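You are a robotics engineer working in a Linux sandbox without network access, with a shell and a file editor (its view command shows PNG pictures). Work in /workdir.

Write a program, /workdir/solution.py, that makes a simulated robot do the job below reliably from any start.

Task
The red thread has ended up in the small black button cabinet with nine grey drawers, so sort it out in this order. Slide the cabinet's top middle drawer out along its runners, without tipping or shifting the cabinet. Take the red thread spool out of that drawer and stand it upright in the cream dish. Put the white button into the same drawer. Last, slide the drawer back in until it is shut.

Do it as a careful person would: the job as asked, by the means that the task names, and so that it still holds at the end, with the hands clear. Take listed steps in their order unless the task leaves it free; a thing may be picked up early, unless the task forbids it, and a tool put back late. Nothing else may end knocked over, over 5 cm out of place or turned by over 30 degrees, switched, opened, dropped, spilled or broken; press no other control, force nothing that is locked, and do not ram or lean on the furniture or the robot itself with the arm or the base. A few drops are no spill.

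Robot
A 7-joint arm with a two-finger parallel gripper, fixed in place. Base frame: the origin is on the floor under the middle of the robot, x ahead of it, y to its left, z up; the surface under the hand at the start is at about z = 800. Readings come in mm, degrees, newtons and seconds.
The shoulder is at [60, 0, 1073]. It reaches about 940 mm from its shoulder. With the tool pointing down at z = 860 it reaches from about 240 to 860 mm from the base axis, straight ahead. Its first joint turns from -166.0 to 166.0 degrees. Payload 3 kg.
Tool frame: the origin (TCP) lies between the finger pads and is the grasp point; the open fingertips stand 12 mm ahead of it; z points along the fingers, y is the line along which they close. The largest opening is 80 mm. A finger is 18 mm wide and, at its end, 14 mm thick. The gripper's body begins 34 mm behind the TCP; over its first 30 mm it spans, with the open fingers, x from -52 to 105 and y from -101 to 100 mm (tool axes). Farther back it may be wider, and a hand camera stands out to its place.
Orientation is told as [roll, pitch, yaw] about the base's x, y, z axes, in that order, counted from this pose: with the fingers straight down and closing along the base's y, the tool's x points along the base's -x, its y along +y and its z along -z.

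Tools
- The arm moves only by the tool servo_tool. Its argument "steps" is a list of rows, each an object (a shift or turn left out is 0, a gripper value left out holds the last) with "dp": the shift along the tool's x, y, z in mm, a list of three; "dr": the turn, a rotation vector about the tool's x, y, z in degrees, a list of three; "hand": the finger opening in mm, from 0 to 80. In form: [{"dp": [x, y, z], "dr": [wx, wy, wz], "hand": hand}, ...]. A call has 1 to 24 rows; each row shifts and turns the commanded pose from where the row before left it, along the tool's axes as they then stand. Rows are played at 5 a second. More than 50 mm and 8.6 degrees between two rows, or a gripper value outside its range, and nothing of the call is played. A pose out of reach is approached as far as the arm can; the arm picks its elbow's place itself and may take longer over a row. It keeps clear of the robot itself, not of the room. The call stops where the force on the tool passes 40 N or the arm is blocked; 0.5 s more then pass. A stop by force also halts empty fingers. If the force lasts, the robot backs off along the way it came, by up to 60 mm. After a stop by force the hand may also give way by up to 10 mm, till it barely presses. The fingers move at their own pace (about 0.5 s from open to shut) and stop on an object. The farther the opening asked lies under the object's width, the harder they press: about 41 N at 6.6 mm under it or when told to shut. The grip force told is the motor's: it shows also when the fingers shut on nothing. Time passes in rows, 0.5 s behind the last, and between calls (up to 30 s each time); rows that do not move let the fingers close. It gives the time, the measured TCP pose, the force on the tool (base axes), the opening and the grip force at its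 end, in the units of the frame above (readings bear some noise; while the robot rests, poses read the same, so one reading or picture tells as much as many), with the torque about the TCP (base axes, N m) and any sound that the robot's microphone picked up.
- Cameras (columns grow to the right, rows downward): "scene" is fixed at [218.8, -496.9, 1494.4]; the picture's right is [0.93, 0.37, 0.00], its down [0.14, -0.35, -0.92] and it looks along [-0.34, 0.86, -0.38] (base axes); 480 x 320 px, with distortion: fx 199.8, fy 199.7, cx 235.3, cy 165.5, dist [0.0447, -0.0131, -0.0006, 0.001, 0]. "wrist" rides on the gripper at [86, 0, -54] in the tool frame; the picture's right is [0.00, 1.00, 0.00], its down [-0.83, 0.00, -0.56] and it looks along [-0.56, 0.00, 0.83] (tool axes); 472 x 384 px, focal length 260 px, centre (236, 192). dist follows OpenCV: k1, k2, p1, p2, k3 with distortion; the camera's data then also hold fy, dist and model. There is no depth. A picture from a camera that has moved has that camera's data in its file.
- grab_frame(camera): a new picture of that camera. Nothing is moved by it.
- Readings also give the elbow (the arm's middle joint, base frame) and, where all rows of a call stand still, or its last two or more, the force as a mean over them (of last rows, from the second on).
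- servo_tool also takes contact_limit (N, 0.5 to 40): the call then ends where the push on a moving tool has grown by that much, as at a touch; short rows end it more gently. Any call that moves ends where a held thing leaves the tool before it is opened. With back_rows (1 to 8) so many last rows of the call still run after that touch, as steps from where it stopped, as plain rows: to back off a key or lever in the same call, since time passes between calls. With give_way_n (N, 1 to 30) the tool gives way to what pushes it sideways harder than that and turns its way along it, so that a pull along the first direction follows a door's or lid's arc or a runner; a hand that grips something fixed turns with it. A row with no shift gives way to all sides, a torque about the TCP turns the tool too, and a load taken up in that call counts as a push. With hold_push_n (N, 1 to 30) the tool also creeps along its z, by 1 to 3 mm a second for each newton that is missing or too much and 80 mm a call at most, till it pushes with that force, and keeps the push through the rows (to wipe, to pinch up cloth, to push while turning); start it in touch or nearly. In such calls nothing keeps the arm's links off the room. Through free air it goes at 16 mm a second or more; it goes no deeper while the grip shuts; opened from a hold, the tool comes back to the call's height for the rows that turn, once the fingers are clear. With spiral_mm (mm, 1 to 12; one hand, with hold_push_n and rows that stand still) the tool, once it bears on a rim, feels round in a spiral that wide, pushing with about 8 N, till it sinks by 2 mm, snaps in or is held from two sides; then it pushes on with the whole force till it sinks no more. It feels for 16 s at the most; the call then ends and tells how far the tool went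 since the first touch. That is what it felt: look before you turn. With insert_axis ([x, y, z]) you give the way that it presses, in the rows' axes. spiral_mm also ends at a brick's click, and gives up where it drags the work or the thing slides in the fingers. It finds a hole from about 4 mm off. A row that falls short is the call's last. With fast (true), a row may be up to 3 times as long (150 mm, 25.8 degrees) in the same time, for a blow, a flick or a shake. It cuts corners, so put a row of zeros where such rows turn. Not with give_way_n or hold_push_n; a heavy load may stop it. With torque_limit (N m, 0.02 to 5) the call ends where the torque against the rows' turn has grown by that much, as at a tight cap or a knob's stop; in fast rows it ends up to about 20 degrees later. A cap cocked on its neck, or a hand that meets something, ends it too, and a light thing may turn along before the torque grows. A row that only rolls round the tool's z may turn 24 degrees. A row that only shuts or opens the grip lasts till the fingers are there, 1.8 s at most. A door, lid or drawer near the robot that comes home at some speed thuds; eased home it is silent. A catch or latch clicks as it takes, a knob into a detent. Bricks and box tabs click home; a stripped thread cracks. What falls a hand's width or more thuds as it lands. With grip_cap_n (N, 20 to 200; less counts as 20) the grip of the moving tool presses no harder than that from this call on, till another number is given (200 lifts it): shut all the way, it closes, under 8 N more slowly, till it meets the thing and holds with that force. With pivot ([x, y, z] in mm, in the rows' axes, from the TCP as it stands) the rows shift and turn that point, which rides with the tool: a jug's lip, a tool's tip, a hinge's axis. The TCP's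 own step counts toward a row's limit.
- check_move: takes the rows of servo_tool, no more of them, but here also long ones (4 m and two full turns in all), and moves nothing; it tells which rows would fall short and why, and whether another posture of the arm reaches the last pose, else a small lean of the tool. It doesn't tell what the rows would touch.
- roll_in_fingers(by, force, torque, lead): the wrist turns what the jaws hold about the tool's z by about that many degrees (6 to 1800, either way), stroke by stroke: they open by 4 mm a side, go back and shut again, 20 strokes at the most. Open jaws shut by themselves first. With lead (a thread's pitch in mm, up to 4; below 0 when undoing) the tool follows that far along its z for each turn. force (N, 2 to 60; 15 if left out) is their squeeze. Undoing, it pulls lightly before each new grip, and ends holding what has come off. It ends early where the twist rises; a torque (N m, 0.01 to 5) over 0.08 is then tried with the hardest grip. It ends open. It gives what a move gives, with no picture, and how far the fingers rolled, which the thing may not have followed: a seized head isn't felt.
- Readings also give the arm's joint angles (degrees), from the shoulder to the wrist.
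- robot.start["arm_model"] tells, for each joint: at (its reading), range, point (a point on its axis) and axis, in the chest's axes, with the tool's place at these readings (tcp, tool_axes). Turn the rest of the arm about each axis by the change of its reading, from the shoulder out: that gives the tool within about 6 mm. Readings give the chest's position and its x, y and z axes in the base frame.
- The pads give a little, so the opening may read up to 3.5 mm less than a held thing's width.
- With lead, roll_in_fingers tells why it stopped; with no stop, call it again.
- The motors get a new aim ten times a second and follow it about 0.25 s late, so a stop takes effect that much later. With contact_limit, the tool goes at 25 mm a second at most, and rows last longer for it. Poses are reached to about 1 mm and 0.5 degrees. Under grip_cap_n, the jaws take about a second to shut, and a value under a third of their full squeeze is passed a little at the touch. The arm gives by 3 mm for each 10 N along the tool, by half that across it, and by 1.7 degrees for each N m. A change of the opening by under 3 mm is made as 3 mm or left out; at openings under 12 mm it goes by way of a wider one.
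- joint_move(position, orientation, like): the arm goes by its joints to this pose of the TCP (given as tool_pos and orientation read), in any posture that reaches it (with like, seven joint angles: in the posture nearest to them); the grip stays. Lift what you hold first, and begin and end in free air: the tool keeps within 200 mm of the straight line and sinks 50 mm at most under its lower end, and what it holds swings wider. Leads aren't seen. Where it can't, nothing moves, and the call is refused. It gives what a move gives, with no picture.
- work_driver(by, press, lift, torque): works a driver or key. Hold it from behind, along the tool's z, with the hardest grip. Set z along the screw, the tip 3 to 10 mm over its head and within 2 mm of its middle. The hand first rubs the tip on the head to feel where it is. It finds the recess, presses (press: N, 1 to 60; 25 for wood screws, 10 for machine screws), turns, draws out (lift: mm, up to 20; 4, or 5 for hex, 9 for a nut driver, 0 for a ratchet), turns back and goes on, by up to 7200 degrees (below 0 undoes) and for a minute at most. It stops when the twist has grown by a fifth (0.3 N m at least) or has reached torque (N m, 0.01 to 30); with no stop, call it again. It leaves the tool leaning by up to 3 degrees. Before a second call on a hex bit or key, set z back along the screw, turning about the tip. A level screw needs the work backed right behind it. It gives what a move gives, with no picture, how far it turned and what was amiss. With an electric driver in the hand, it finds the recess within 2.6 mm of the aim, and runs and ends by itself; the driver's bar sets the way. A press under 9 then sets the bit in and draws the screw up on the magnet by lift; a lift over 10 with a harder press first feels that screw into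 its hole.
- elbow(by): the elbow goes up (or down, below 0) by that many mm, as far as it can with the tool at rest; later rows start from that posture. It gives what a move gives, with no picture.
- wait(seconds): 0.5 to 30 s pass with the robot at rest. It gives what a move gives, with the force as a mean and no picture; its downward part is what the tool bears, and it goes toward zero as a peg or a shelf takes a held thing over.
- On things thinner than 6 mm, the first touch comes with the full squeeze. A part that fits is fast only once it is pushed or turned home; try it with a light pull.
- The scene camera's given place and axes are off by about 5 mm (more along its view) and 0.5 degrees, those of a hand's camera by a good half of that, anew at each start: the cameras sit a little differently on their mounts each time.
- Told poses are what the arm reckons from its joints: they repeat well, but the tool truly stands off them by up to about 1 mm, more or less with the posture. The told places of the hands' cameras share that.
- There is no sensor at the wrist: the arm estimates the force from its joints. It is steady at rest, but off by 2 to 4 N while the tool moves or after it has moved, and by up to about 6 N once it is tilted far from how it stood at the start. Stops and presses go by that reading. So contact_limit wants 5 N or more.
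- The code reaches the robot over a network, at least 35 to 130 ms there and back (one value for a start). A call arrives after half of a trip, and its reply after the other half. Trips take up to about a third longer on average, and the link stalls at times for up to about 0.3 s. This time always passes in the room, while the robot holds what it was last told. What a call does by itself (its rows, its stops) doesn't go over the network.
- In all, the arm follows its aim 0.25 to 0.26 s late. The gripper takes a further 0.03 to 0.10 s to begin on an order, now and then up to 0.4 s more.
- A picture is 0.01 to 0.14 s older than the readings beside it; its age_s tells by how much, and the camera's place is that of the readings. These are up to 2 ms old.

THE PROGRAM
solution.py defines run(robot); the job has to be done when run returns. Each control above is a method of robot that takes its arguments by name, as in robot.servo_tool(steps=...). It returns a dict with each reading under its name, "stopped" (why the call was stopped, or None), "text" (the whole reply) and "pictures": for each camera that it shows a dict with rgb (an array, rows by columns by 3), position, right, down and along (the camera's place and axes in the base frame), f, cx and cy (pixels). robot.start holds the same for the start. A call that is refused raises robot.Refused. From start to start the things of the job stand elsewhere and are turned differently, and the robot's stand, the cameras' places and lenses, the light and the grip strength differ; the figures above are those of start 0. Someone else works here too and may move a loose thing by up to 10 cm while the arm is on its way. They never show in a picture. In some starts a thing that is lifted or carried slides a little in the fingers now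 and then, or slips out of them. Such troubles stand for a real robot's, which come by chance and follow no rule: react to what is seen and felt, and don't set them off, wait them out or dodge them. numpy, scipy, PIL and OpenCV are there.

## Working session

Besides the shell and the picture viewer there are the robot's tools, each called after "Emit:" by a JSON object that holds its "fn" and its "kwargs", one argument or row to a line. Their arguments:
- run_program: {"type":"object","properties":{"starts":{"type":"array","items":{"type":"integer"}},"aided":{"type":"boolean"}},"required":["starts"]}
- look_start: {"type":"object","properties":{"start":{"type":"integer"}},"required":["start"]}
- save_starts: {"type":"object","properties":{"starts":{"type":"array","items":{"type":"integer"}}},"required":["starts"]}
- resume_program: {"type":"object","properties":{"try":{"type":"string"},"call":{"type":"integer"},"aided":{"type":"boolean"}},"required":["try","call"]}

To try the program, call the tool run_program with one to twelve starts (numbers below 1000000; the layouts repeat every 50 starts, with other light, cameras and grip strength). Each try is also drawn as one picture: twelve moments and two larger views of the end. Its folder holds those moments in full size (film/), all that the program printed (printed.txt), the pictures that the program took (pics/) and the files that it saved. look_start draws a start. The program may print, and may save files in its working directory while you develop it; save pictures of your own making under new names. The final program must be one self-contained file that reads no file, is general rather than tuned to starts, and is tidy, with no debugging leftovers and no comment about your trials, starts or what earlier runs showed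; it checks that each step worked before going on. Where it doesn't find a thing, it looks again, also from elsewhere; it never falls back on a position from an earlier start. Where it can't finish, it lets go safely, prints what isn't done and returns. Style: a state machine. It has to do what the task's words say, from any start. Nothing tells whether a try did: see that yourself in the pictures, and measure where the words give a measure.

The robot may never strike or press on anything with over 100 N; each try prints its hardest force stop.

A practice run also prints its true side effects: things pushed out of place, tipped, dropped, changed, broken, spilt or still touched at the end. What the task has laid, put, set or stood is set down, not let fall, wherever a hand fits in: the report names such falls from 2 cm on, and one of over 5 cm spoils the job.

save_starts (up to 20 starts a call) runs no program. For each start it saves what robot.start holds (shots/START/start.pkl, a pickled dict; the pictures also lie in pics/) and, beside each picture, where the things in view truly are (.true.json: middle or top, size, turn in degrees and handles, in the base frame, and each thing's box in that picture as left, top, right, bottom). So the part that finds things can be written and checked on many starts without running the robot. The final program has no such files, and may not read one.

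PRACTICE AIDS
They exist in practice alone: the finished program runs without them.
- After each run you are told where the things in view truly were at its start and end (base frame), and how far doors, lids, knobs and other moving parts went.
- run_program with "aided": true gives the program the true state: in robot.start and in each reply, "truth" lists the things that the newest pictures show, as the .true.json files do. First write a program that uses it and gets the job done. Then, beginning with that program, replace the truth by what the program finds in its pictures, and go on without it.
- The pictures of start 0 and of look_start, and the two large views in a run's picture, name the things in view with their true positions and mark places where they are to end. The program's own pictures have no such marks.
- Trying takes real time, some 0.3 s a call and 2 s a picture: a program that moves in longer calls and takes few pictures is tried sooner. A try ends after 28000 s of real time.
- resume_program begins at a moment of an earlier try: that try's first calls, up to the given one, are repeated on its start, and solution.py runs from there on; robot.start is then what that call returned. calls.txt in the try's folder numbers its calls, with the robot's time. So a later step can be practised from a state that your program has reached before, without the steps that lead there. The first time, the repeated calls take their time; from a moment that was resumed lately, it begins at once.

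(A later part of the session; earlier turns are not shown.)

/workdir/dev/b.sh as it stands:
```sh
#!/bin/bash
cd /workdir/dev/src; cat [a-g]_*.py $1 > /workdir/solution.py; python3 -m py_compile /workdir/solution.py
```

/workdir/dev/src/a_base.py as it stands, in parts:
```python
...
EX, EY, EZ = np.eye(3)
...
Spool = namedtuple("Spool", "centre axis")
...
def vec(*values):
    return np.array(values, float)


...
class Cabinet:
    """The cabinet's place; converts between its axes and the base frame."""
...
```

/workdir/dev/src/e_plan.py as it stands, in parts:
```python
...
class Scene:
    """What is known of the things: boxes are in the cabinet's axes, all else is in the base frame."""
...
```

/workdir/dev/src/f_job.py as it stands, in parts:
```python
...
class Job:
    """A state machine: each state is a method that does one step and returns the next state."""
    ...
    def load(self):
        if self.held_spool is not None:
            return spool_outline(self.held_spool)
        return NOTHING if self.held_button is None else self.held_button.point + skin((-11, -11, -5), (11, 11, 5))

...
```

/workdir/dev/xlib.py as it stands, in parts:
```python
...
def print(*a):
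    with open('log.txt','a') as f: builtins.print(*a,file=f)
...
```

View /workdir/runs/027_start161/film.png

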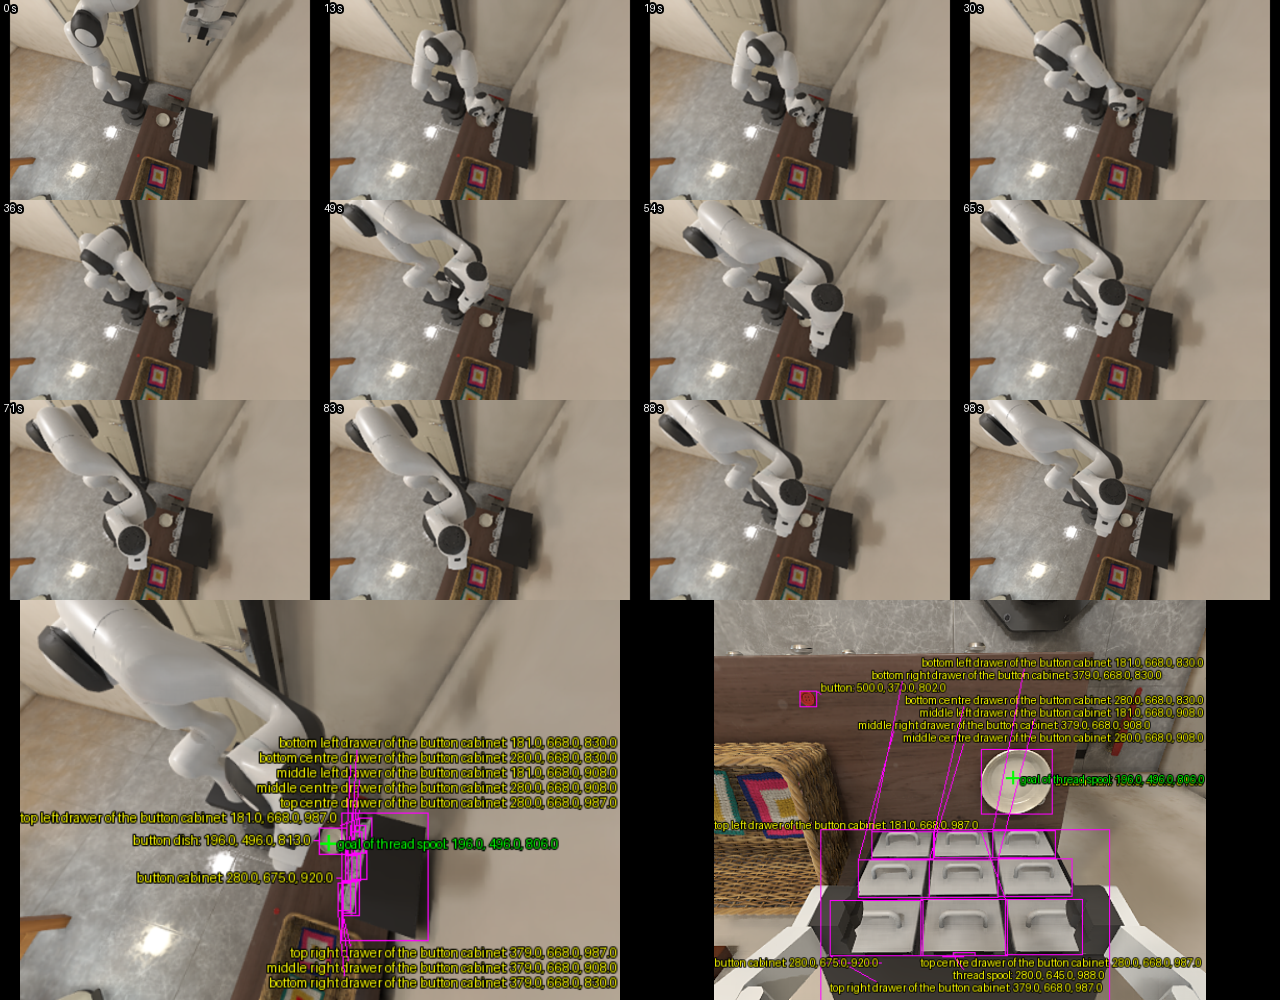

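```bash
cd /workdir; ls runs/027_start161 runs/027_start161/pics | head -70 | tr '\n' ' '; echo; head -45 runs/027_start161/calls.txt | cut -c1-170
```

```text
runs/027_start161: calls.txt film film.png pics printed.txt solution.py  runs/027_start161/pics: 000_scene.json 000_scene.png 000_wrist.json 000_wrist.png 001_wrist.json 001_wrist.png 003_wrist.json 003_wrist.png 006_wrist.json 006_wrist.png 008_wrist.json 008_wrist.png 024_wrist.json 024_wrist.png 026_wrist.json 026_wrist.png 042_wrist.json 042_wrist.png 044_wrist.json 044_wrist.png 047_wrist.json 047_wrist.png 049_wrist.json 049_wrist.png 052_wrist.json 052_wrist.png 054_wrist.json 054_wrist.png 056_wrist.json 056_wrist.png 059_wrist.json 059_wrist.png 061_wrist.json 061_wrist.png 063_wrist.json 063_wrist.png 066_wrist.json 066_wrist.png 068_wrist.json 068_wrist.png 070_wrist.json 070_wrist.png 073_wrist.json 073_wrist.png 075_wrist.json 075_wrist.png 078_wrist.json 078_wrist.png 080_wrist.json 080_wrist.png 082_wrist.json 082_wrist.png 085_wrist.json 085_wrist.png 087_wrist.json 087_wrist.png 090_wrist.json 090_wrist.png 092_wrist.json 092_wrist.png 094_wrist.json 
1 0.1 s grab_frame
2 3.9 s joint_move
3 3.9 s grab_frame
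4 7.0 s servo_tool
5 7.1 s grab_frame
6 10.6 s servo_tool
7 10.6 s grab_frame
8 11.4 s servo_tool
9 13.0 s servo_tool
10 14.0 s servo_tool
11 16.6 s servo_tool
12 18.0 s servo_tool
13 18.8 s servo_tool
14 19.7 s servo_tool
15 20.5 s servo_tool
16 21.7 s servo_tool
17 22.3 s servo_tool
18 25.0 s servo_tool
19 26.1 s servo_tool
20 26.2 s grab_frame
21 29.6 s servo_tool
22 29.7 s grab_frame
23 30.5 s servo_tool
24 32.4 s servo_tool
25 33.6 s servo_tool
26 34.4 s servo_tool
27 35.5 s servo_tool
28 37.0 s servo_tool
29 37.8 s servo_tool
30 38.9 s servo_tool
31 40.4 s servo_tool
32 41.8 s servo_tool
33 44.1 s servo_tool
34 45.0 s servo_tool
35 45.1 s grab_frame
36 46.6 s servo_tool
37 46.7 s grab_frame
38 48.6 s servo_tool
39 48.7 s grab_frame
40 51.4 s servo_tool
41 51.4 s grab_frame
42 54.3 s servo_tool
43 54.3 s grab_frame
44 55.9 s servo_tool
45 55.9 s grab_frame
```

```bash
cd /workdir; python3 - <<'E'
from PIL import Image
n=['006','008','024','026','042','047']
ims=[Image.open(f'runs/027_start161/pics/{k}_wrist.png') for k in n]
w,h=ims[0].size
m=Image.new('RGB',(w*3,h*2))
for i,im in enumerate(ims): m.paste(im,((i%3)*w,(i//3)*h))
m.save('dev/m.png')
E
cat runs/027_start161/pics/026_wrist.json
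```

```text
{"position": [83.1, 448.1, 902.5], "right": [-0.7091, 0.7051, -0.0062], "down": [0.4579, 0.4673, 0.7562], "along": [0.5362, 0.5334, -0.6542], "f": 260.5, "cx": 236.0, "cy": 192.0, "age_s": 0.048}
```

View /workdir/dev/m.png

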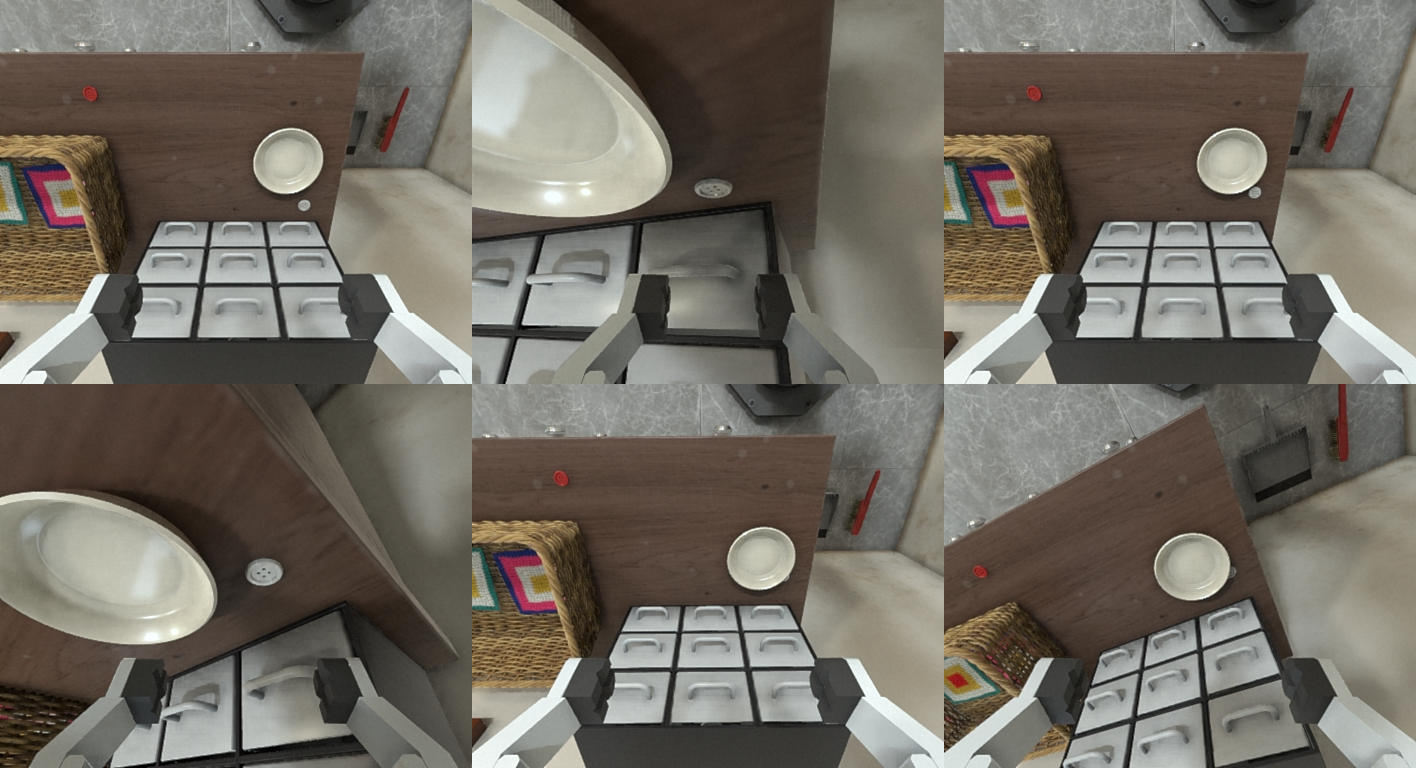

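```bash
cd /workdir; dev/b.sh hooks.py
```

```text
(no output)
```

Emit:
{"fn": "run_program", "kwargs": {
  "starts": [161,155],
  "aided": true
}}

```text
start 161: the program ran to its end; ended at 197 s after 144 calls; force stops 0; side effects: white button on the floor; picture: runs/028_start161/film.png
truly, at the start (base frame, mm): top centre drawer of the button cabinet middle [280.0, 668.0, 987.0], slid to 0.0 (shut 0.0, open 115.0); button dish top [200.0, 472.0, 806.0], turned -106.0 degrees; button middle [159.0, 562.0, 802.0], turned 98.0 degrees; top left drawer of the button cabinet middle [181.0, 668.0, 987.0], slid to 0.0 (shut 0.0, open 115.0)
truly, at the end (base frame, mm): top centre drawer of the button cabinet middle [280.0, 558.0, 987.0], slid to 110.1 (shut 0.0, open 115.0); thread spool middle [201.0, 469.0, 828.0], turned -103.0 degrees; button dish top [200.0, 472.0, 806.0], turned -106.0 degrees; top centre drawer of the button cabinet top [280.0, 542.0, 965.0], turned -90.0 degrees; button middle [280.0, 589.0, 968.0], turned -90.0 degrees; top right drawer of the button cabinet middle [378.0, 668.0, 987.0], slid to 0.0 (shut 0.0, open 115.0); top left drawer of the button cabinet middle [181.0, 669.0, 987.0], slid to 0.0 (shut 0.0, open 115.0); button dish middle [200.0, 472.0, 813.0], turned -106.0 degrees; button cabinet middle [280.0, 675.0, 920.0], turned -90.0 degrees; middle right drawer of the button cabinet middle [378.0, 668.0, 908.0], slid to 0.0 (shut 0.0, open 115.0); middle left drawer of the button cabinet middle [181.0, 669.0, 908.0], slid to 0.0 (shut 0.0, open 115.0); button middle [500.0, 370.0, 802.0], turned -90.0 degrees; bottom right drawer of the button cabinet middle [378.0, 668.0, 830.0], slid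 to 0.0 (shut 0.0, open 115.0); bottom left drawer of the button cabinet middle [181.0, 669.0, 830.0], slid to 0.0 (shut 0.0, open 115.0)
truly, parts that move: top centre drawer of the button cabinet slides from 0 (shut) to 115 (open) mm: 0 at the start, 0 to 110.1 on the way, 110.1 at the end; top left drawer of the button cabinet slides from 0 (shut) to 115 (open) mm: 0 at the start, 0 to 0 on the way, 0 at the end; top right drawer of the button cabinet slides from 0 (shut) to 115 (open) mm: 0 at the start, 0 to 0 on the way, 0 at the end; middle centre drawer of the button cabinet slides from 0 (shut) to 115 (open) mm: 0 at the start, 0 to 0 on the way, 0 at the end; middle right drawer of the button cabinet slides from 0 (shut) to 115 (open) mm: 0 at the start, 0 to 0 on the way, 0 at the end; middle left drawer of the button cabinet slides from 0 (shut) to 115 (open) mm: 0 at the start, 0 to 0 on the way, 0 at the end; bottom centre drawer of the button cabinet slides from 0 (shut) to 115 (open) mm: 0 at the start, 0 to 0 on the way, 0 at the end; bottom right drawer of the button cabinet slides from 0 (shut) to 115 (open) mm: 0 at the start, 0 to 0 on the way, 0 at the end
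Stopping, as the button was not found.
Not done, or not seen to be done: putting the white button into the drawer, shutting the drawer.

start 155: the program ran to its end; ended at 149 s after 103 calls; force stops 0; side effects: none; picture: runs/028_start155/film.png
truly, at the start (base frame, mm): top centre drawer of the button cabinet middle [230.0, 768.0, 987.0], slid to 0.0 (shut 0.0, open 115.0); button dish top [287.0, 609.0, 806.0], turned -166.0 degrees; button middle [243.0, 450.0, 802.0], turned 129.0 degrees; top left drawer of the button cabinet middle [131.0, 768.0, 987.0], slid to 0.0 (shut 0.0, open 115.0); top right drawer of the button cabinet middle [329.0, 768.0, 987.0], slid to 0.0 (shut 0.0, open 115.0)
truly, at the end (base frame, mm): top centre drawer of the button cabinet middle [232.0, 770.0, 987.0], slid to 0.0 (shut 0.0, open 115.0); thread spool middle [288.0, 609.0, 828.0], turned -93.0 degrees; button dish top [287.0, 609.0, 806.0], turned -166.0 degrees; top right drawer of the button cabinet middle [331.0, 772.0, 987.0], slid to 0.0 (shut 0.0, open 115.0); top left drawer of the button cabinet middle [133.0, 769.0, 987.0], slid to 0.0 (shut 0.0, open 115.0); button middle [231.0, 802.0, 968.0], turned -90.0 degrees; middle centre drawer of the button cabinet middle [232.0, 771.0, 908.0], slid to 0.0 (shut 0.0, open 115.0); button dish middle [287.0, 609.0, 813.0], turned -166.0 degrees; button cabinet middle [232.0, 777.0, 920.0], turned -89.0 degrees; middle right drawer of the button cabinet middle [331.0, 772.0, 908.0], slid to 0.0 (shut 0.0, open 115.0); middle left drawer of the button cabinet middle [133.0, 769.0, 908.0], slid to 0.0 (shut 0.0, open 115.0); button middle [450.0, 470.0, 802.0], turned -90.0 degrees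; bottom centre drawer of the button cabinet middle [232.0, 771.0, 830.0], slid to 0.0 (shut 0.0, open 115.0); bottom right drawer of the button cabinet middle [331.0, 772.0, 830.0], slid to 0.0 (shut 0.0, open 115.0); bottom left drawer of the button cabinet middle [133.0, 769.0, 830.0], slid to 0.0 (shut 0.0, open 115.0)
truly, parts that move: top centre drawer of the button cabinet slides from 0 (shut) to 115 (open) mm: 0 at the start, 0 to 110.4 on the way, 0 at the end; top left drawer of the button cabinet slides from 0 (shut) to 115 (open) mm: 0 at the start, 0 to 0 on the way, 0 at the end; top right drawer of the button cabinet slides from 0 (shut) to 115 (open) mm: 0 at the start, 0 to 0 on the way, 0 at the end; middle centre drawer of the button cabinet slides from 0 (shut) to 115 (open) mm: 0 at the start, 0 to 0 on the way, 0 at the end; middle right drawer of the button cabinet slides from 0 (shut) to 115 (open) mm: 0 at the start, 0 to 0 on the way, 0 at the end; middle left drawer of the button cabinet slides from 0 (shut) to 115 (open) mm: 0 at the start, 0 to 0 on the way, 0 at the end; bottom centre drawer of the button cabinet slides from 0 (shut) to 115 (open) mm: 0 at the start, 0 to 0 on the way, 0 at the end; bottom right drawer of the button cabinet slides from 0 (shut) to 115 (open) mm: 0 at the start, 0 to 0 on the way, 0 at the end
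Done: the spool stands in the dish, the white button is in the drawer, and the drawer is shut.
```

```bash
cd /workdir; sed -e 's/ q \[[^]]*\] / /; s/stopped in row \([0-9]*\): the force.*/STOP\1/; s/cab\[[^ ]*, [^ ]*, [^ ]*//; s/button\[500, 370, 802\]//; s/ baskets.*//' runs/028_start161/log.txt | awk '/STATE|TROUBLE/{p=($0 ~ /button/)} p||/STATE|TROUBLE/' | cut -c1-170 | head -90
```

```text
STATE find_cabinet
STATE survey
STATE pick_button
  #6 servo 10.6 [148.7, 532.7, 866.8] [0, -31, 70] F [-0.9, -2.2, -0.5] op 34.3 
  #7 picture d=0.0 button[159, 562, 802] dish[200, 472, 813] 
  #8 servo 11.5 [153.6, 548.4, 844.6] [0, -31, 70] F [-0.5, -2.2, 0.1] op 34.3 
  #9 servo 13.1 [158.0, 560.7, 823.4] [0, -31, 70] F [-0.4, -2.2, 0.6] op 34.3 
  #10 servo 14.1 [158.1, 560.5, 819.4] [0, -31, 70] F [-0.1, -1.0, 0.7] op 34.3 
  #11 servo 16.7 [158.2, 560.3, 815.2] [0, -31, 70] F [-0.5, -1.3, 1.4] op 34.3 STOP10
  #12 servo 18.1 [158.2, 560.3, 815.2] [0, -31, 70] F [-0.4, -1.3, 0.9] op 34.3 STOP4
  #13 servo 18.9 [158.2, 560.4, 815.2] [0, -31, 70] F [-0.5, -1.4, 1.1] op 34.3 
  #14 servo 19.8 [158.2, 560.4, 815.2] [0, -31, 70] F [-0.4, -1.3, 0.9] op 20.3 
  #15 servo 20.6 [158.1, 560.3, 821.1] [0, -31, 70] F [0.1, -2.1, -0.3] op 20.3 
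  #16 servo 21.8 [148.2, 533.3, 868.9] [0, -31, 70] F [-1.0, -1.3, -1.0] op 20.3 
STATE park_button
  #17 servo 40.4 [243.9, 378.4, 865.7] [0, -31, 30] F [1.0, 0.5, 0.6] op 20.3 
  #18 servo 41.1 [259.5, 387.5, 844.0] [0, -31, 30] F [1.3, -0.2, 0.2] op 20.3 
  #19 servo 42.7 [270.9, 393.9, 822.1] [0, -31, 30] F [0.1, -1.0, 0.7] op 20.3 
  #20 servo 43.7 [270.4, 394.0, 818.5] [0, -31, 30] F [0.1, -0.3, 1.1] op 20.3 
  #21 servo 46.0 [270.9, 394.1, 815.2] [0, -31, 30] F [-0.5, -0.1, 0.5] op 20.3 STOP9
  #22 servo 47.4 [270.9, 394.1, 815.2] [0, -31, 30] F [-0.2, -0.5, 1.1] op 20.3 STOP4
  #23 servo 48.3 [270.9, 394.1, 815.2] [0, -31, 30] F [0.0, -0.5, 0.3] op 34.3 
  #24 servo 49.7 [244.1, 378.4, 866.5] [0, -31, 30] F [1.1, 0.4, -0.5] op 34.3 
  cpu park_button 15.82
STATE survey
STATE pull_drawer
STATE spread_drawer
STATE survey
STATE take_spool
STATE stand_spool
STATE park_spool
STATE pick_spool
STATE stand_spool
STATE survey
STATE pick_button
  #88 servo 140.7 [273.2, 334.1, 871.9] [0, 0, 80] F [-0.8, -0.4, 0.6] op 33.9 
  #89 servo 141.7 [273.0, 394.6, 871.7] [0, 0, 80] F [0.0, -1.0, 0.3] op 33.9 
  #90 picture d=110.1 spool[201, 469, 828]t0 button[273, 395, 802] dish[200, 472, 813] 
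  #91 servo 142.6 [272.9, 394.7, 844.6] [0, 0, 80] F [-0.5, -0.2, 1.1] op 33.9 
  #92 servo 144.1 [272.8, 395.3, 820.0] [0, 0, 80] F [-0.6, 0.2, 0.3] op 33.9 
  #93 servo 145.1 [273.2, 395.5, 816.4] [0, 0, 80] F [0.9, 0.1, 0.5] op 33.9 
  #94 servo 147.1 [273.2, 395.2, 812.4] [0, 0, 80] F [-0.1, -0.4, 1.3] op 33.9 STOP7
  #95 servo 148.4 [273.2, 395.1, 812.4] [0, 0, 80] F [-0.4, -0.9, 1.8] op 33.9 STOP4
  #96 servo 149.2 [273.2, 395.1, 812.4] [0, 0, 80] F [-0.4, -0.6, 1.4] op 33.9 
  #97 servo 150.7 [273.2, 395.1, 812.4] [0, 0, 80] F [-0.1, -0.3, 1.0] op 20.3 
  #98 servo 151.5 [273.2, 395.1, 819.1] [0, 0, 80] F [0.6, 0.5, -1.1] op 20.3 
  #99 servo 152.6 [272.5, 394.5, 873.2] [0, 0, 80] F [0.4, -0.8, -0.2] op 20.3 
STATE put_button
  #100 servo 153.8 [273.4, 335.0, 873.4] [0, 0, 80] F [-0.3, -0.6, 0.0] op 20.3 
  #101 servo 155.5 [272.3, 335.1, 1129.6] [0, 0, 80] F [0.1, -0.5, -1.2] op 20.3 
  #102 servo 157.1 [279.2, 528.8, 1076.1] [0, 0, 90] F [0.2, -0.9, -0.1] op 0.0 stopped in row 5: the held thing left the tool; the commanded pose is now the measured one
TROUBLE put_button Trouble('the arm was stopped on its way')
STATE survey
TROUBLE survey Trouble('the button was not found')
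STATE survey
TROUBLE survey Trouble('the button was not found')
STATE survey
TROUBLE survey Trouble('the button was not found')
STATE survey
TROUBLE survey Trouble('the button was not found')
STATE give_up
```

```bash
cd /workdir; cat > dev/probe.py <<'E'
import numpy as np
def run(robot):
    s=robot.start
    print({k:s.get(k) for k in ('t','tool_pos','orientation','opening','contact_force','stopped')})
    r=robot.grab_frame(camera='wrist')
    for t in r.get('truth') or []:
        if 'drawer' not in t['name']: print(t['name'],t.get('centre'),t.get('yaw'),t.get('tilt'))
E
cp dev/probe.py solution.py; grep -n "" runs/027_start155/calls.txt | awk '{printf "%s:%s%s ", $1,$2,substr($4,1,1)}' | sed 's/[0-9]*://' | cut -c1-1800
```

```text
1:0.1g 2:2:3.1j 3:3:3.2g 4:4:6.6s 5:5:6.7g 6:6:8.7s 7:7:8.9g 8:8:9.8s 9:9:11.5s 10:10:13.0s 11:11:13.8s 12:12:15.4s 13:13:16.9s 14:14:18.3s 15:15:18.4g 16:16:21.5s 17:17:23.7s 18:18:28.6s 19:19:29.4s 20:20:30.6s 21:21:33.7s 22:22:34.7s 23:23:34.9g 24:24:36.6s 25:25:36.7g 26:26:37.6s 27:27:39.0s 28:28:40.1s 29:29:41.7s 30:30:42.7s 31:31:44.7s 32:32:47.6s 33:33:49.5s 34:34:51.3s 35:35:52.1s 36:36:53.7s 37:37:54.7s 38:38:57.8s 39:39:59.2s 40:40:60.2s 41:41:61.4s 42:42:61.5g 43:43:68.7s 44:44:70.5s 45:45:72.3s 46:46:73.1s 47:47:73.2g 48:48:74.0s 49:49:76.1s 50:50:77.1s 51:51:78.0s 52:52:79.3s 53:53:80.9s 54:54:81.0g 55:55:81.9s 56:56:83.5s 57:57:84.5s 58:58:87.1s 59:59:88.7s 60:60:89.8s 61:61:91.0s 62:62:92.6s 63:63:94.3s 64:64:95.2s 65:65:96.6s 66:66:98.0s 67:67:99.4s 68:68:104.4j 69:69:105.2s 70:70:106.2s 71:71:106.3g 72:72:108.0j 73:73:108.2g 74:74:111.8s 75:75:111.9g 76:76:114.2s 77:77:114.3g 78:78:115.1s 79:79:116.8s 80:80:117.8s 81:81:120.2s 82:82:121.7s 83:83:122.5s 84:84:123.5s 85:85:124.3s 86:86:125.5s 87:87:127.5s 88:88:129.3s 89:89:130.3s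 90:90:131.4s 91:91:133.6s 92:92:135.2s 93:93:137.0s 94:94:138.3s 95:95:139.5s 96:96:140.9s 97:97:142.4s 98:98:142.5g 99:99:144.3s 100:100:144.4g 101:101:146.4s 102:102:146.5g 103:103:147.4s 104:104:149.1s 105:105:150.6s 106:106:151.4s 107:107:156.9s 108:108:161.5s 109:109:162.9s 110:110:164.3s 111:111:166.2s 112:112:167.5s 113:113:167.7g 
```

Emit:
{"fn": "resume_program", "kwargs": {
  "try": "027_start161",
  "call": 28,
  "aided": true
}}

```text
start 161: the program ran to its end; ended at 37 s after 1 calls; force stops 0; side effects: button dish is still touched; picture: runs/029_start161/film.png
truly, at the start (base frame, mm): top centre drawer of the button cabinet middle [280.0, 668.0, 987.0], slid to 0.0 (shut 0.0, open 115.0); button dish top [200.0, 472.0, 806.0], turned -106.0 degrees; button middle [159.0, 562.0, 802.0], turned 98.0 degrees; top left drawer of the button cabinet middle [181.0, 668.0, 987.0], slid to 0.0 (shut 0.0, open 115.0)
truly, at the end (base frame, mm): top centre drawer of the button cabinet middle [280.0, 668.0, 987.0], slid to 0.0 (shut 0.0, open 115.0); button dish top [199.0, 474.0, 806.0], turned -106.0 degrees; button middle [150.0, 535.0, 802.0], turned 96.0 degrees; button dish middle [199.0, 474.0, 813.0], turned -106.0 degrees; bottom left drawer of the button cabinet middle [181.0, 668.0, 830.0], slid to 0.0 (shut 0.0, open 115.0); middle left drawer of the button cabinet middle [181.0, 668.0, 908.0], slid to 0.0 (shut 0.0, open 115.0); bottom centre drawer of the button cabinet middle [280.0, 668.0, 830.0], slid to 0.0 (shut 0.0, open 115.0); middle centre drawer of the button cabinet middle [280.0, 668.0, 908.0], slid to 0.0 (shut 0.0, open 115.0); top left drawer of the button cabinet middle [181.0, 668.0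, 987.0], slid to 0.0 (shut 0.0, open 115.0); button cabinet middle [280.0, 675.0, 920.0], turned -90.0 degrees; bottom right drawer of the button cabinet middle [379.0, 668.0, 830.0], slid to 0.0 (shut 0.0, open 115.0); middle right drawer of the button cabinet middle [379.0, 668.0, 908.0], slid to 0.0 (shut 0.0, open 115.0); top right drawer of the button cabinet middle [379.0, 668.0, 987.0], slid to 0.0 (shut 0.0, open 115.0); crochet square middle [575.0, 540.0, 810.0], its own corners [[510.0, 596.0, 810.0], [519.0, 475.0, 810.0], [640.0, 484.0, 810.0], [631.0, 605.0, 810.0]], 100% lying open
truly, parts that move: top centre drawer of the button cabinet slides from 0 (shut) to 115 (open) mm: 0 at the start, 0 to 0 on the way, 0 at the end; top left drawer of the button cabinet slides from 0 (shut) to 115 (open) mm: 0 at the start, 0 to 0 on the way, 0 at the end; top right drawer of the button cabinet slides from 0 (shut) to 115 (open) mm: 0 at the start, 0 to 0 on the way, 0 at the end; middle centre drawer of the button cabinet slides from 0 (shut) to 115 (open) mm: 0 at the start, 0 to 0 on the way, 0 at the end; middle right drawer of the button cabinet slides from 0 (shut) to 115 (open) mm: 0 at the start, 0 to 0 on the way, 0 at the end; middle left drawer of the button cabinet slides from 0 (shut) to 115 (open) mm: 0 at the start, 0 to 0 on the way, 0 at the end; bottom centre drawer of the button cabinet slides from 0 (shut) to 115 (open) mm: 0 at the start, 0 to 0 on the way, 0 at the end; bottom right drawer of the button cabinet slides from 0 (shut) to 115 (open) mm: 0 at the start, 0 to 0 on the way, 0 at the end
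{'t': 37.0, 'tool_pos': [161.4, 528.2, 821.1], 'orientation': [-0.3, -14.9, 45.4], 'opening': 59.8, 'contact_force': [-0.1, -0.9, 0.7], 'stopped': "stopped in row 4: the force on the tool changed by as much as was asked; the commanded pose now lies on the row's line, as far along as the tool got"}
button dish None -106.0 None
button [150.0, 535.0, 802.0] 96.0 0
button dish [199.0, 474.0, 813.0] -106.0 0
button cabinet [280.0, 675.0, 920.0] -90.0 0
crochet square [575.0, 540.0, 810.0] None None
```

```bash
cd /workdir; cat > solution.py <<'E'
def run(robot):
    s=robot.start
    print({k:s.get(k) for k in ('t','tool_pos','orientation','opening','contact_force','stopped','joint angles')})
E
ls runs/027_start155/film runs/027_start155/pics | tr '\n' ' ' | sed 's/[0-9]*_wrist.json//g'; grep -h -o "HELD thread spool.*" runs/0*/log.txt | awk '{print $6}' | tr -d ']' | sort -n | uniq -c | awk '{printf "%s:%s ", $2,$1}'
```

```text
runs/027_start155/film: 00_0s.png 01_13s.png 02_29s.png 03_40s.png 04_54s.png 05_74s.png 06_85s.png 07_104s.png 08_118s.png 09_131s.png 10_157s.png 11_168s.png  runs/027_start155/pics: 000_scene.json 000_scene.png  000_wrist.png  001_wrist.png  003_wrist.png  006_wrist.png  008_wrist.png  018_wrist.png  029_wrist.png  031_wrist.png  052_wrist.png  058_wrist.png  067_wrist.png  088_wrist.png  090_wrist.png  093_wrist.png  095_wrist.png  120_wrist.png  122_wrist.png  125_wrist.png  138_wrist.png 3.4:1 3.7:1 3.8:3 4.0:1 4.1:2 4.2:1 4.3:1 4.8:1 5.1:1 5.2:1 5.3:1 5.6:1 5.9:1 7.4:2 8.1:3 8.3:1 8.4:1 8.6:1 8.7:1 8.8:1 9.0:1 9.1:1 9.2:1 9.4:1 15.3:1 16.0:1 16.6:1 16.7:1 16.8:1 18.4:1 
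```

Emit:
{"fn": "resume_program", "kwargs": {
  "try": "027_start155",
  "call": 67
}}

```text
start 155: the program ran to its end; ended at 100 s after 0 calls; force stops 0; side effects: none; picture: runs/030_start155/film.png
truly, at the start (base frame, mm): top centre drawer of the button cabinet middle [230.0, 768.0, 987.0], slid to 0.0 (shut 0.0, open 115.0); button dish top [287.0, 609.0, 806.0], turned -166.0 degrees; button middle [243.0, 450.0, 802.0], turned 129.0 degrees; top left drawer of the button cabinet middle [131.0, 768.0, 987.0], slid to 0.0 (shut 0.0, open 115.0); top right drawer of the button cabinet middle [329.0, 768.0, 987.0], slid to 0.0 (shut 0.0, open 115.0)
truly, at the end (base frame, mm): top centre drawer of the button cabinet middle [232.0, 659.0, 987.0], slid to 110.4 (shut 0.0, open 115.0); thread spool middle [286.0, 599.0, 828.0], turned -88.0 degrees; button dish top [287.0, 609.0, 806.0], turned -166.0 degrees; top centre drawer of the button cabinet top [232.0, 642.0, 965.0], turned -90.0 degrees; button dish middle [287.0, 609.0, 813.0], turned -166.0 degrees; button middle [450.0, 470.0, 802.0], turned -90.0 degrees; top right drawer of the button cabinet middle [330.0, 770.0, 987.0], slid to 0.0 (shut 0.0, open 115.0); middle centre drawer of the button cabinet middle [231.0, 769.0, 908.0], slid to 0.0 (shut 0.0, open 115.0); middle right drawer of the button cabinet middle [330.0, 770.0, 908.0], slid to 0.0 (shut 0.0, open 115.0); button cabinet middle [231.0, 776.0, 920.0], turned -90.0 degrees; top left drawer of the button cabinet middle [132.0, 768.0, 987.0], slid to 0.0 (shut 0.0, open 115.0); bottom centre drawer of the button cabinet middle [231.0, 769.0, 830.0], slid to 0.0 (shut 0.0, open 115.0); bottom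 right drawer of the button cabinet middle [330.0, 770.0, 830.0], slid to 0.0 (shut 0.0, open 115.0); middle left drawer of the button cabinet middle [132.0, 768.0, 908.0], slid to 0.0 (shut 0.0, open 115.0); crochet square middle [525.0, 640.0, 810.0], its own corners [[460.0, 696.0, 810.0], [469.0, 575.0, 810.0], [590.0, 584.0, 810.0], [581.0, 705.0, 810.0]], 100% lying open; bottom left drawer of the button cabinet middle [132.0, 768.0, 830.0], slid to 0.0 (shut 0.0, open 115.0)
truly, parts that move: top centre drawer of the button cabinet slides from 0 (shut) to 115 (open) mm: 0 at the start, 0 to 110.4 on the way, 110.4 at the end; top left drawer of the button cabinet slides from 0 (shut) to 115 (open) mm: 0 at the start, 0 to 0 on the way, 0 at the end; top right drawer of the button cabinet slides from 0 (shut) to 115 (open) mm: 0 at the start, 0 to 0 on the way, 0 at the end; middle centre drawer of the button cabinet slides from 0 (shut) to 115 (open) mm: 0 at the start, 0 to 0 on the way, 0 at the end; middle right drawer of the button cabinet slides from 0 (shut) to 115 (open) mm: 0 at the start, 0 to 0 on the way, 0 at the end; middle left drawer of the button cabinet slides from 0 (shut) to 115 (open) mm: 0 at the start, 0 to 0 on the way, 0 at the end; bottom centre drawer of the button cabinet slides from 0 (shut) to 115 (open) mm: 0 at the start, 0 to 0 on the way, 0 at the end; bottom right drawer of the button cabinet slides from 0 (shut) to 115 (open) mm: 0 at the start, 0 to 0 on the way, 0 at the end
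{'t': 99.4, 'tool_pos': [274.6, 501.9, 970.6], 'orientation': [0.1, -29.6, 71.5], 'opening': 39.7, 'contact_force': [0.7, 2.6, -1.9], 'stopped': None, 'joint angles': [-68.0, -24.2, 118.6, 118.2, -120.6, -32.4, 119.7]}
```

View /workdir/runs/027_start155/film.png

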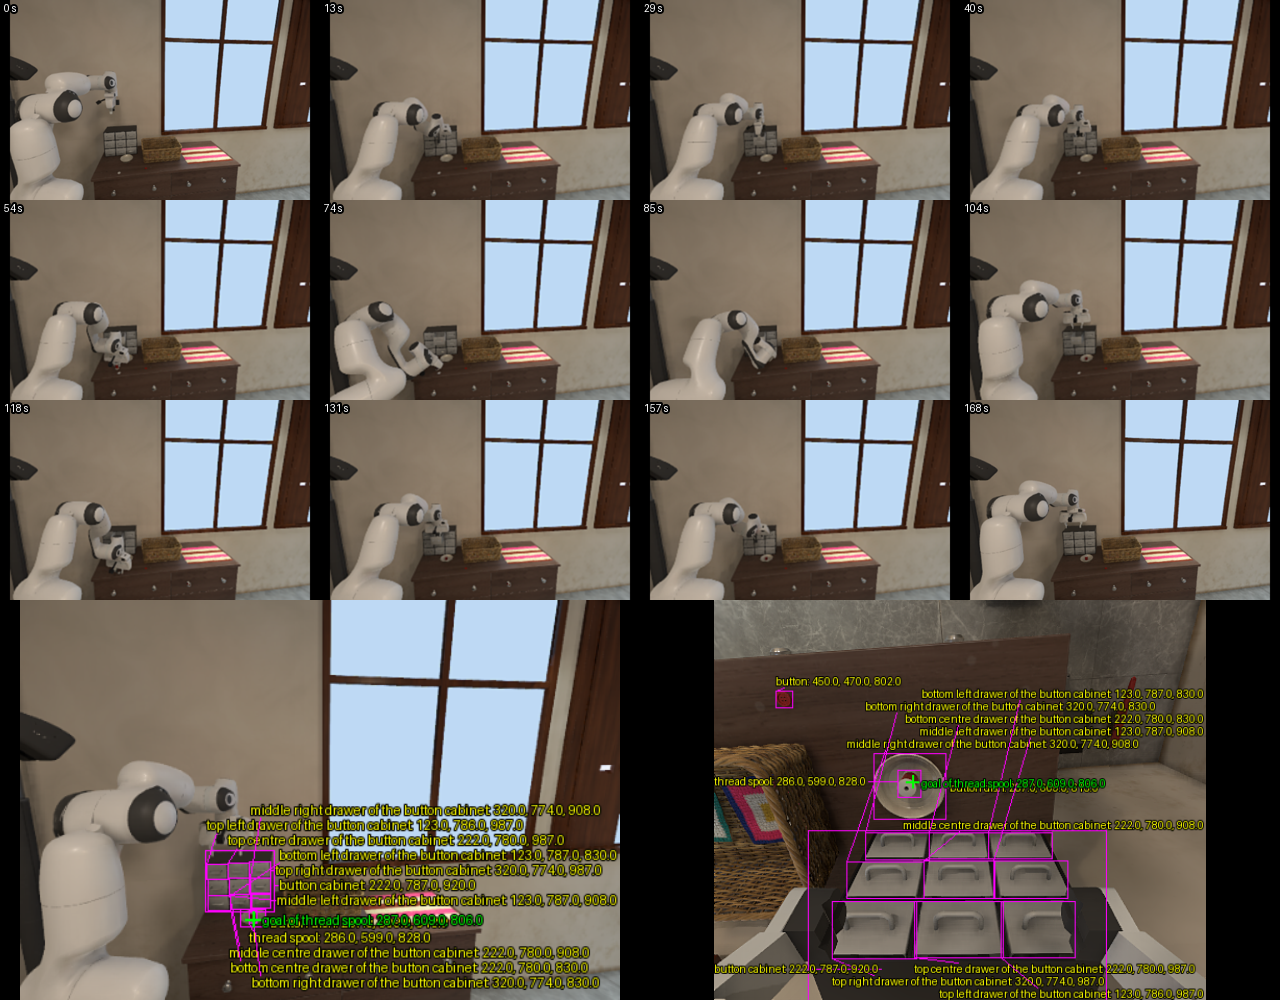

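Emit:
{"fn": "save_starts", "kwargs": {
  "starts": [155]
}}

```text
shots/155: start.pkl, pics/000_scene.true.json, pics/000_wrist.true.json
```

```bash
cd /workdir; cat dev/sub.py; ls dev | tr '\n' ' '; grep -h " q \[" runs/02[5-8]_*/log.txt | sed 's/.* q \[//; s/\].*//' | tr -d , | awk '{if($5>100||$5<-100||$6<0||$3>90||$3<-90)c++; n++} END{print c,n}'; grep -l " joint " runs/02[5-8]_*/log.txt | while read f; do echo $f $(grep " joint " $f | awk '{print $1}' | tr '\n' ' ') ; done
```

```text
def sub(path,*pairs):
    path='/workdir/dev/src/'+path
    s=open(path).read()
    for a,b in zip(pairs[::2],pairs[1::2]):
        assert s.count(a)==1,(a,s.count(a))
        s=s.replace(a,b)
    open(path,'w').write(s)
def cut(path,start,end,new):
    path='/workdir/dev/src/'+path
    s=open(path).read(); assert s.count(start)==1,start
    a=s.index(start); b=s.index(end,a+1) if end else len(s)
    open(path,'w').write(s[:a]+new+s[b:])
b.sh build.sh e1.py e2.py e3.py e4.py e5.py e6.py e7.py final_1.py geo.py list.py m.png m_scene_0.png m_scene_16.png m_scene_32.png m_wrist_0.png m_wrist_12.png m_wrist_24.png m_wrist_36.png mont.py pics.py probe.py rec.py src sub.py sum.py t1.py t10.py t11.py t12.py t13.py t14.py t15.py t16.py t17.py t18.py t19.py t2.py t20.py t21.py t3.py t30.py t31.py t32.py t33.py t4.py t5.py t6.py t7.py t8.py t9.py truth50.py x1.py xlib.py 168 1451
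runs/025_start133/log.txt #2
runs/025_start134/log.txt #2 #64
runs/025_start136/log.txt #2
runs/025_start139/log.txt #2
runs/025_start140/log.txt #2
runs/025_start141/log.txt #2
runs/025_start146/log.txt #2 #40
runs/025_start147/log.txt #2
runs/025_start148/log.txt #2
runs/025_start149/log.txt #2
runs/025_start150/log.txt #2
runs/025_start152/log.txt #2 #100
runs/026_start146/log.txt #2
runs/026_start148/log.txt #2
runs/028_start155/log.txt #2 #64
runs/028_start161/log.txt #2 #25 #26
```

```bash
cd /workdir; cat > dev/mkres.py <<'E'
import pickle,sys
s=pickle.load(open(f'/workdir/shots/{sys.argv[1]}/start.pkl','rb'))
import numpy as np
extra={k:(np.asarray(s[k]).tolist() if k!='arm_model' else {a:np.asarray(b).tolist() for a,b in s[k].items()}) for k in ('arm_model','chest position','chest axes')}
open('/workdir/dev/src/res.py','w').write(f'''
_extra={extra!r}
_hooked=run
_init=Job.__init__
def _first(self):
    self.scene=Scene(Cabinet(231,696,800,0.3),110.5,vec(287,609,806.5),vec(243,450,802),Spool(vec(286,599,828),EZ),baskets=[((185,-172,-22),(372,177,135))])
    self.spool_astray=True
    Job.find_cabinet=_find
    return self.survey
_find=Job.find_cabinet
Job.find_cabinet=_first
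def run(robot):
    robot.start={{**_extra,**robot.start}}
    robot.start.update(_extra)
    _hooked(robot)
''')
E
python3 dev/mkres.py 155; dev/b.sh "hooks.py res.py"; grep -B12 -A2 "#64 joint" runs/028_start155/log.txt | cut -c1-140
```

```text
  #53 picture d=110.4 spool[294, 575, 877]t1 dish[287, 609, 813] cab[231, 777, 920]y-90.0t0 HELD thread spool [1.7, -0.6, 3.8] 1
  #54 servo 77.2 [289.3, 593.4, 859.6] [0, -35, 100] F [1.6, 0.7, 1.8] op 16.7 q [26, 37, 42, 126, 10, -2, -54] 
  #55 servo 78.8 [287.1, 608.2, 839.7] [0, -35, 100] F [0.8, 0.6, 1.1] op 16.7 q [30, 41, 39, 123, 9, -3, -54] 
  #56 servo 79.8 [287.2, 608.0, 835.5] [0, -35, 100] F [0.7, 0.5, 1.3] op 16.7 q [30, 42, 39, 123, 9, -4, -54] 
  #57 servo 82.2 [287.5, 608.0, 832.7] [0, -35, 100] F [1.0, 0.7, 1.7] op 16.7 q [30, 42, 39, 122, 9, -4, -54] stopped in row 9: the force o
  #58 servo 83.7 [287.5, 608.0, 832.7] [0, -35, 100] F [0.9, 0.8, 1.6] op 16.7 q [30, 42, 39, 122, 9, -4, -54] stopped in row 4: the force o
  #59 servo 84.7 [287.5, 608.0, 832.7] [0, -35, 100] F [0.7, 0.8, 1.1] op 39.7 q [30, 42, 39, 122, 9, -4, -54] 
  #60 servo 85.9 [293.7, 573.3, 881.4] [0, -35, 100] F [0.2, 1.2, -0.6] op 39.7 q [19, 34, 47, 130, 9, -1, -54] 
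STATE survey
  #61 servo 87.0 [293.5, 514.0, 882.2] [0, -35, 101] F [0.9, 1.1, -0.3] op 39.7 q [5, 32, 57, 141, 8, -4, -57] 
  #62 servo 89.0 [230.0, 512.2, 1151.4] [0, 8, 90] F [-0.1, 0.3, 0.3] op 39.7 q [8, 2, 66, 104, -5, 83, -16] 
  #63 servo 90.0 [231.0, 512.2, 1151.3] [0, 8, 90] F [0.0, 0.7, -0.2] op 79.7 q [8, 3, 66, 104, -5, 83, -16] 
  #64 joint 92.6 [230.9, 511.5, 1151.2] [0, 8, 90] F [1.2, -0.3, -0.3] op 79.7 q [32, 1, 41, 104, -3, 83, -17] 
  #65 picture d=110.4 spool[288, 609, 828]t0 button[243, 450, 802] button[231, 692, 968] dish[287, 609, 813] cab[231, 777, 920]y-90.0t0 butt
  SEEN cab [230.4, 697.7, 800.4, 0.6] d 111.63 dish [286.6, 609.9, 806.9] [55.1, -88.4, 6.5] button [243.6, 450.6, 802.4] [10.4, -247.3, 2.0
```

Emit:
{"fn": "resume_program", "kwargs": {
  "try": "027_start155",
  "call": 61,
  "aided": true
}}

```text
start 155: the program ran to its end; ended at 157 s after 47 calls; force stops 0; side effects: none; picture: runs/032_start155/film.png
truly, at the start (base frame, mm): top centre drawer of the button cabinet middle [230.0, 768.0, 987.0], slid to 0.0 (shut 0.0, open 115.0); button dish top [287.0, 609.0, 806.0], turned -166.0 degrees; button middle [243.0, 450.0, 802.0], turned 129.0 degrees; top left drawer of the button cabinet middle [131.0, 768.0, 987.0], slid to 0.0 (shut 0.0, open 115.0); top right drawer of the button cabinet middle [329.0, 768.0, 987.0], slid to 0.0 (shut 0.0, open 115.0)
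truly, at the end (base frame, mm): top centre drawer of the button cabinet middle [231.0, 769.0, 987.0], slid to 0.0 (shut 0.0, open 115.0); thread spool middle [286.0, 599.0, 828.0], turned -88.0 degrees; button dish top [287.0, 609.0, 806.0], turned -166.0 degrees; top right drawer of the button cabinet middle [330.0, 770.0, 987.0], slid to 0.0 (shut 0.0, open 115.0); top left drawer of the button cabinet middle [133.0, 768.0, 987.0], slid to 0.0 (shut 0.0, open 115.0); button middle [231.0, 801.0, 968.0], turned -89.0 degrees; middle centre drawer of the button cabinet middle [231.0, 769.0, 908.0], slid to 0.0 (shut 0.0, open 115.0); button dish middle [287.0, 609.0, 813.0], turned -166.0 degrees; button cabinet middle [231.0, 776.0, 920.0], turned -89.0 degrees; middle right drawer of the button cabinet middle [330.0, 770.0, 908.0], slid to 0.0 (shut 0.0, open 115.0); middle left drawer of the button cabinet middle [133.0, 768.0, 908.0], slid to 0.0 (shut 0.0, open 115.0); bottom centre drawer of the button cabinet middle [231.0, 769.0, 830.0], slid to 0.0 (shut 0.0, open 115.0); button middle [450.0, 470.0, 802.0], turned -90.0 degrees; bottom right drawer of the button cabinet middle [330.0, 770.0, 830.0], slid to 0.0 (shut 0.0, open 115.0); bottom left drawer of the button cabinet middle [133.0, 768.0, 830.0], slid to 0.0 (shut 0.0, open 115.0)
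truly, parts that move: top centre drawer of the button cabinet slides from 0 (shut) to 115 (open) mm: 0 at the start, 0 to 110.4 on the way, 0 at the end; top left drawer of the button cabinet slides from 0 (shut) to 115 (open) mm: 0 at the start, 0 to 0 on the way, 0 at the end; top right drawer of the button cabinet slides from 0 (shut) to 115 (open) mm: 0 at the start, 0 to 0 on the way, 0 at the end; middle centre drawer of the button cabinet slides from 0 (shut) to 115 (open) mm: 0 at the start, 0 to 0 on the way, 0 at the end; middle right drawer of the button cabinet slides from 0 (shut) to 115 (open) mm: 0 at the start, 0 to 0 on the way, 0 at the end; middle left drawer of the button cabinet slides from 0 (shut) to 115 (open) mm: 0 at the start, 0 to 0 on the way, 0 at the end; bottom centre drawer of the button cabinet slides from 0 (shut) to 115 (open) mm: 0 at the start, 0 to 0 on the way, 0 at the end; bottom right drawer of the button cabinet slides from 0 (shut) to 115 (open) mm: 0 at the start, 0 to 0 on the way, 0 at the end
Done: the spool stands in the dish, the white button is in the drawer, and the drawer is shut.
```

```bash
cd /workdir; head -14 runs/032_start155/log.txt | cut -c1-190; python3 - <<'E'
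import pickle
f=open('runs/032_start155/rec.pkl','rb'); d=pickle.load(f); print(d['tool_pos'],d['orientation'],d['joint angles'],d['opening'])
E
```

```text
  #1 picture d=110.4 spool[286, 599, 828]t0 dish[287, 609, 813] cab[231, 776, 920]y-90.0t0
STATE survey
  #2 servo 93.8 [256.9, 515.6, 954.5] [0, -35, 71] F [0.5, 2.6, 0.0] op 39.7 q [-70, -19, 124, 127, -103, -22, 101] 
  #3 servo 94.8 [257.0, 514.7, 975.0] [0, -31, 71] F [0.7, 1.6, -0.9] op 39.7 q [-61, -26, 113, 119, -116, -32, 119]  out of reach, approached as far as the arm can: row 2 (row 2: joint 6, 7
  #4 servo 95.6 [257.8, 517.1, 982.3] [0, -32, 71] F [0.1, 1.3, -1.4] op 39.7 q [-61, -26, 113, 119, -116, -32, 119]  out of reach, approached as far as the arm can: row 1 (row 1: joint 6, 7
  #5 joint 100.3 [231.9, 511.1, 1149.9] [0, 8, 90] F [1.0, -0.7, 1.3] op 39.7 q [56, 1, 16, 104, -3, 82, -17] 
  #6 servo 101.1 [232.1, 511.1, 1150.1] [0, 8, 90] F [0.8, -0.6, 1.2] op 39.7 q [56, 1, 16, 104, -3, 82, -17] 
  #7 servo 102.1 [232.1, 511.1, 1150.2] [0, 8, 90] F [0.9, -0.5, 1.3] op 79.7 q [56, 1, 16, 104, -3, 82, -17] 
  #8 picture d=110.4 spool[286, 599, 828]t0 button[243, 450, 802] button[231, 690, 968] dish[287, 609, 813] cab[231, 776, 920]y-90.0t0 button[450, 470, 802]
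  SEEN cab [230.0, 696.3, 801.0, 0.8] d 111.56 dish [286.1, 609.9, 807.5] [54.9, -87.2, 6.5] button [243.2, 450.6, 803.0] [9.8, -245.9, 2.0] spool [284.9, 600.2, 829.0] [0.0, 0.0, 1.0] baske
STATE pick_button
  #9 servo 104.5 [243.7, 451.3, 873.7] [0, 0, 66] F [0.2, 0.4, 1.2] op 34.1 q [53, 10, 15, 140, -5, 30, 6] 
  #10 picture d=110.4 spool[286, 599, 828]t0 button[243, 450, 802] dish[287, 609, 813] button[450, 470, 802] cab[231, 776, 920]y-90.0t0
  #11 servo 105.5 [244.1, 450.9, 846.5] [0, 0, 66] F [0.7, -0.1, 0.9] op 34.1 q [53, 14, 14, 140, -8, 27, 8] 
[274.2, 564.9, 881.3] [0.1, -34.9, 71.1] [-95.0, -27.7, 152.1, 126.1, -68.4, -18.1, 65.5] 39.7
```

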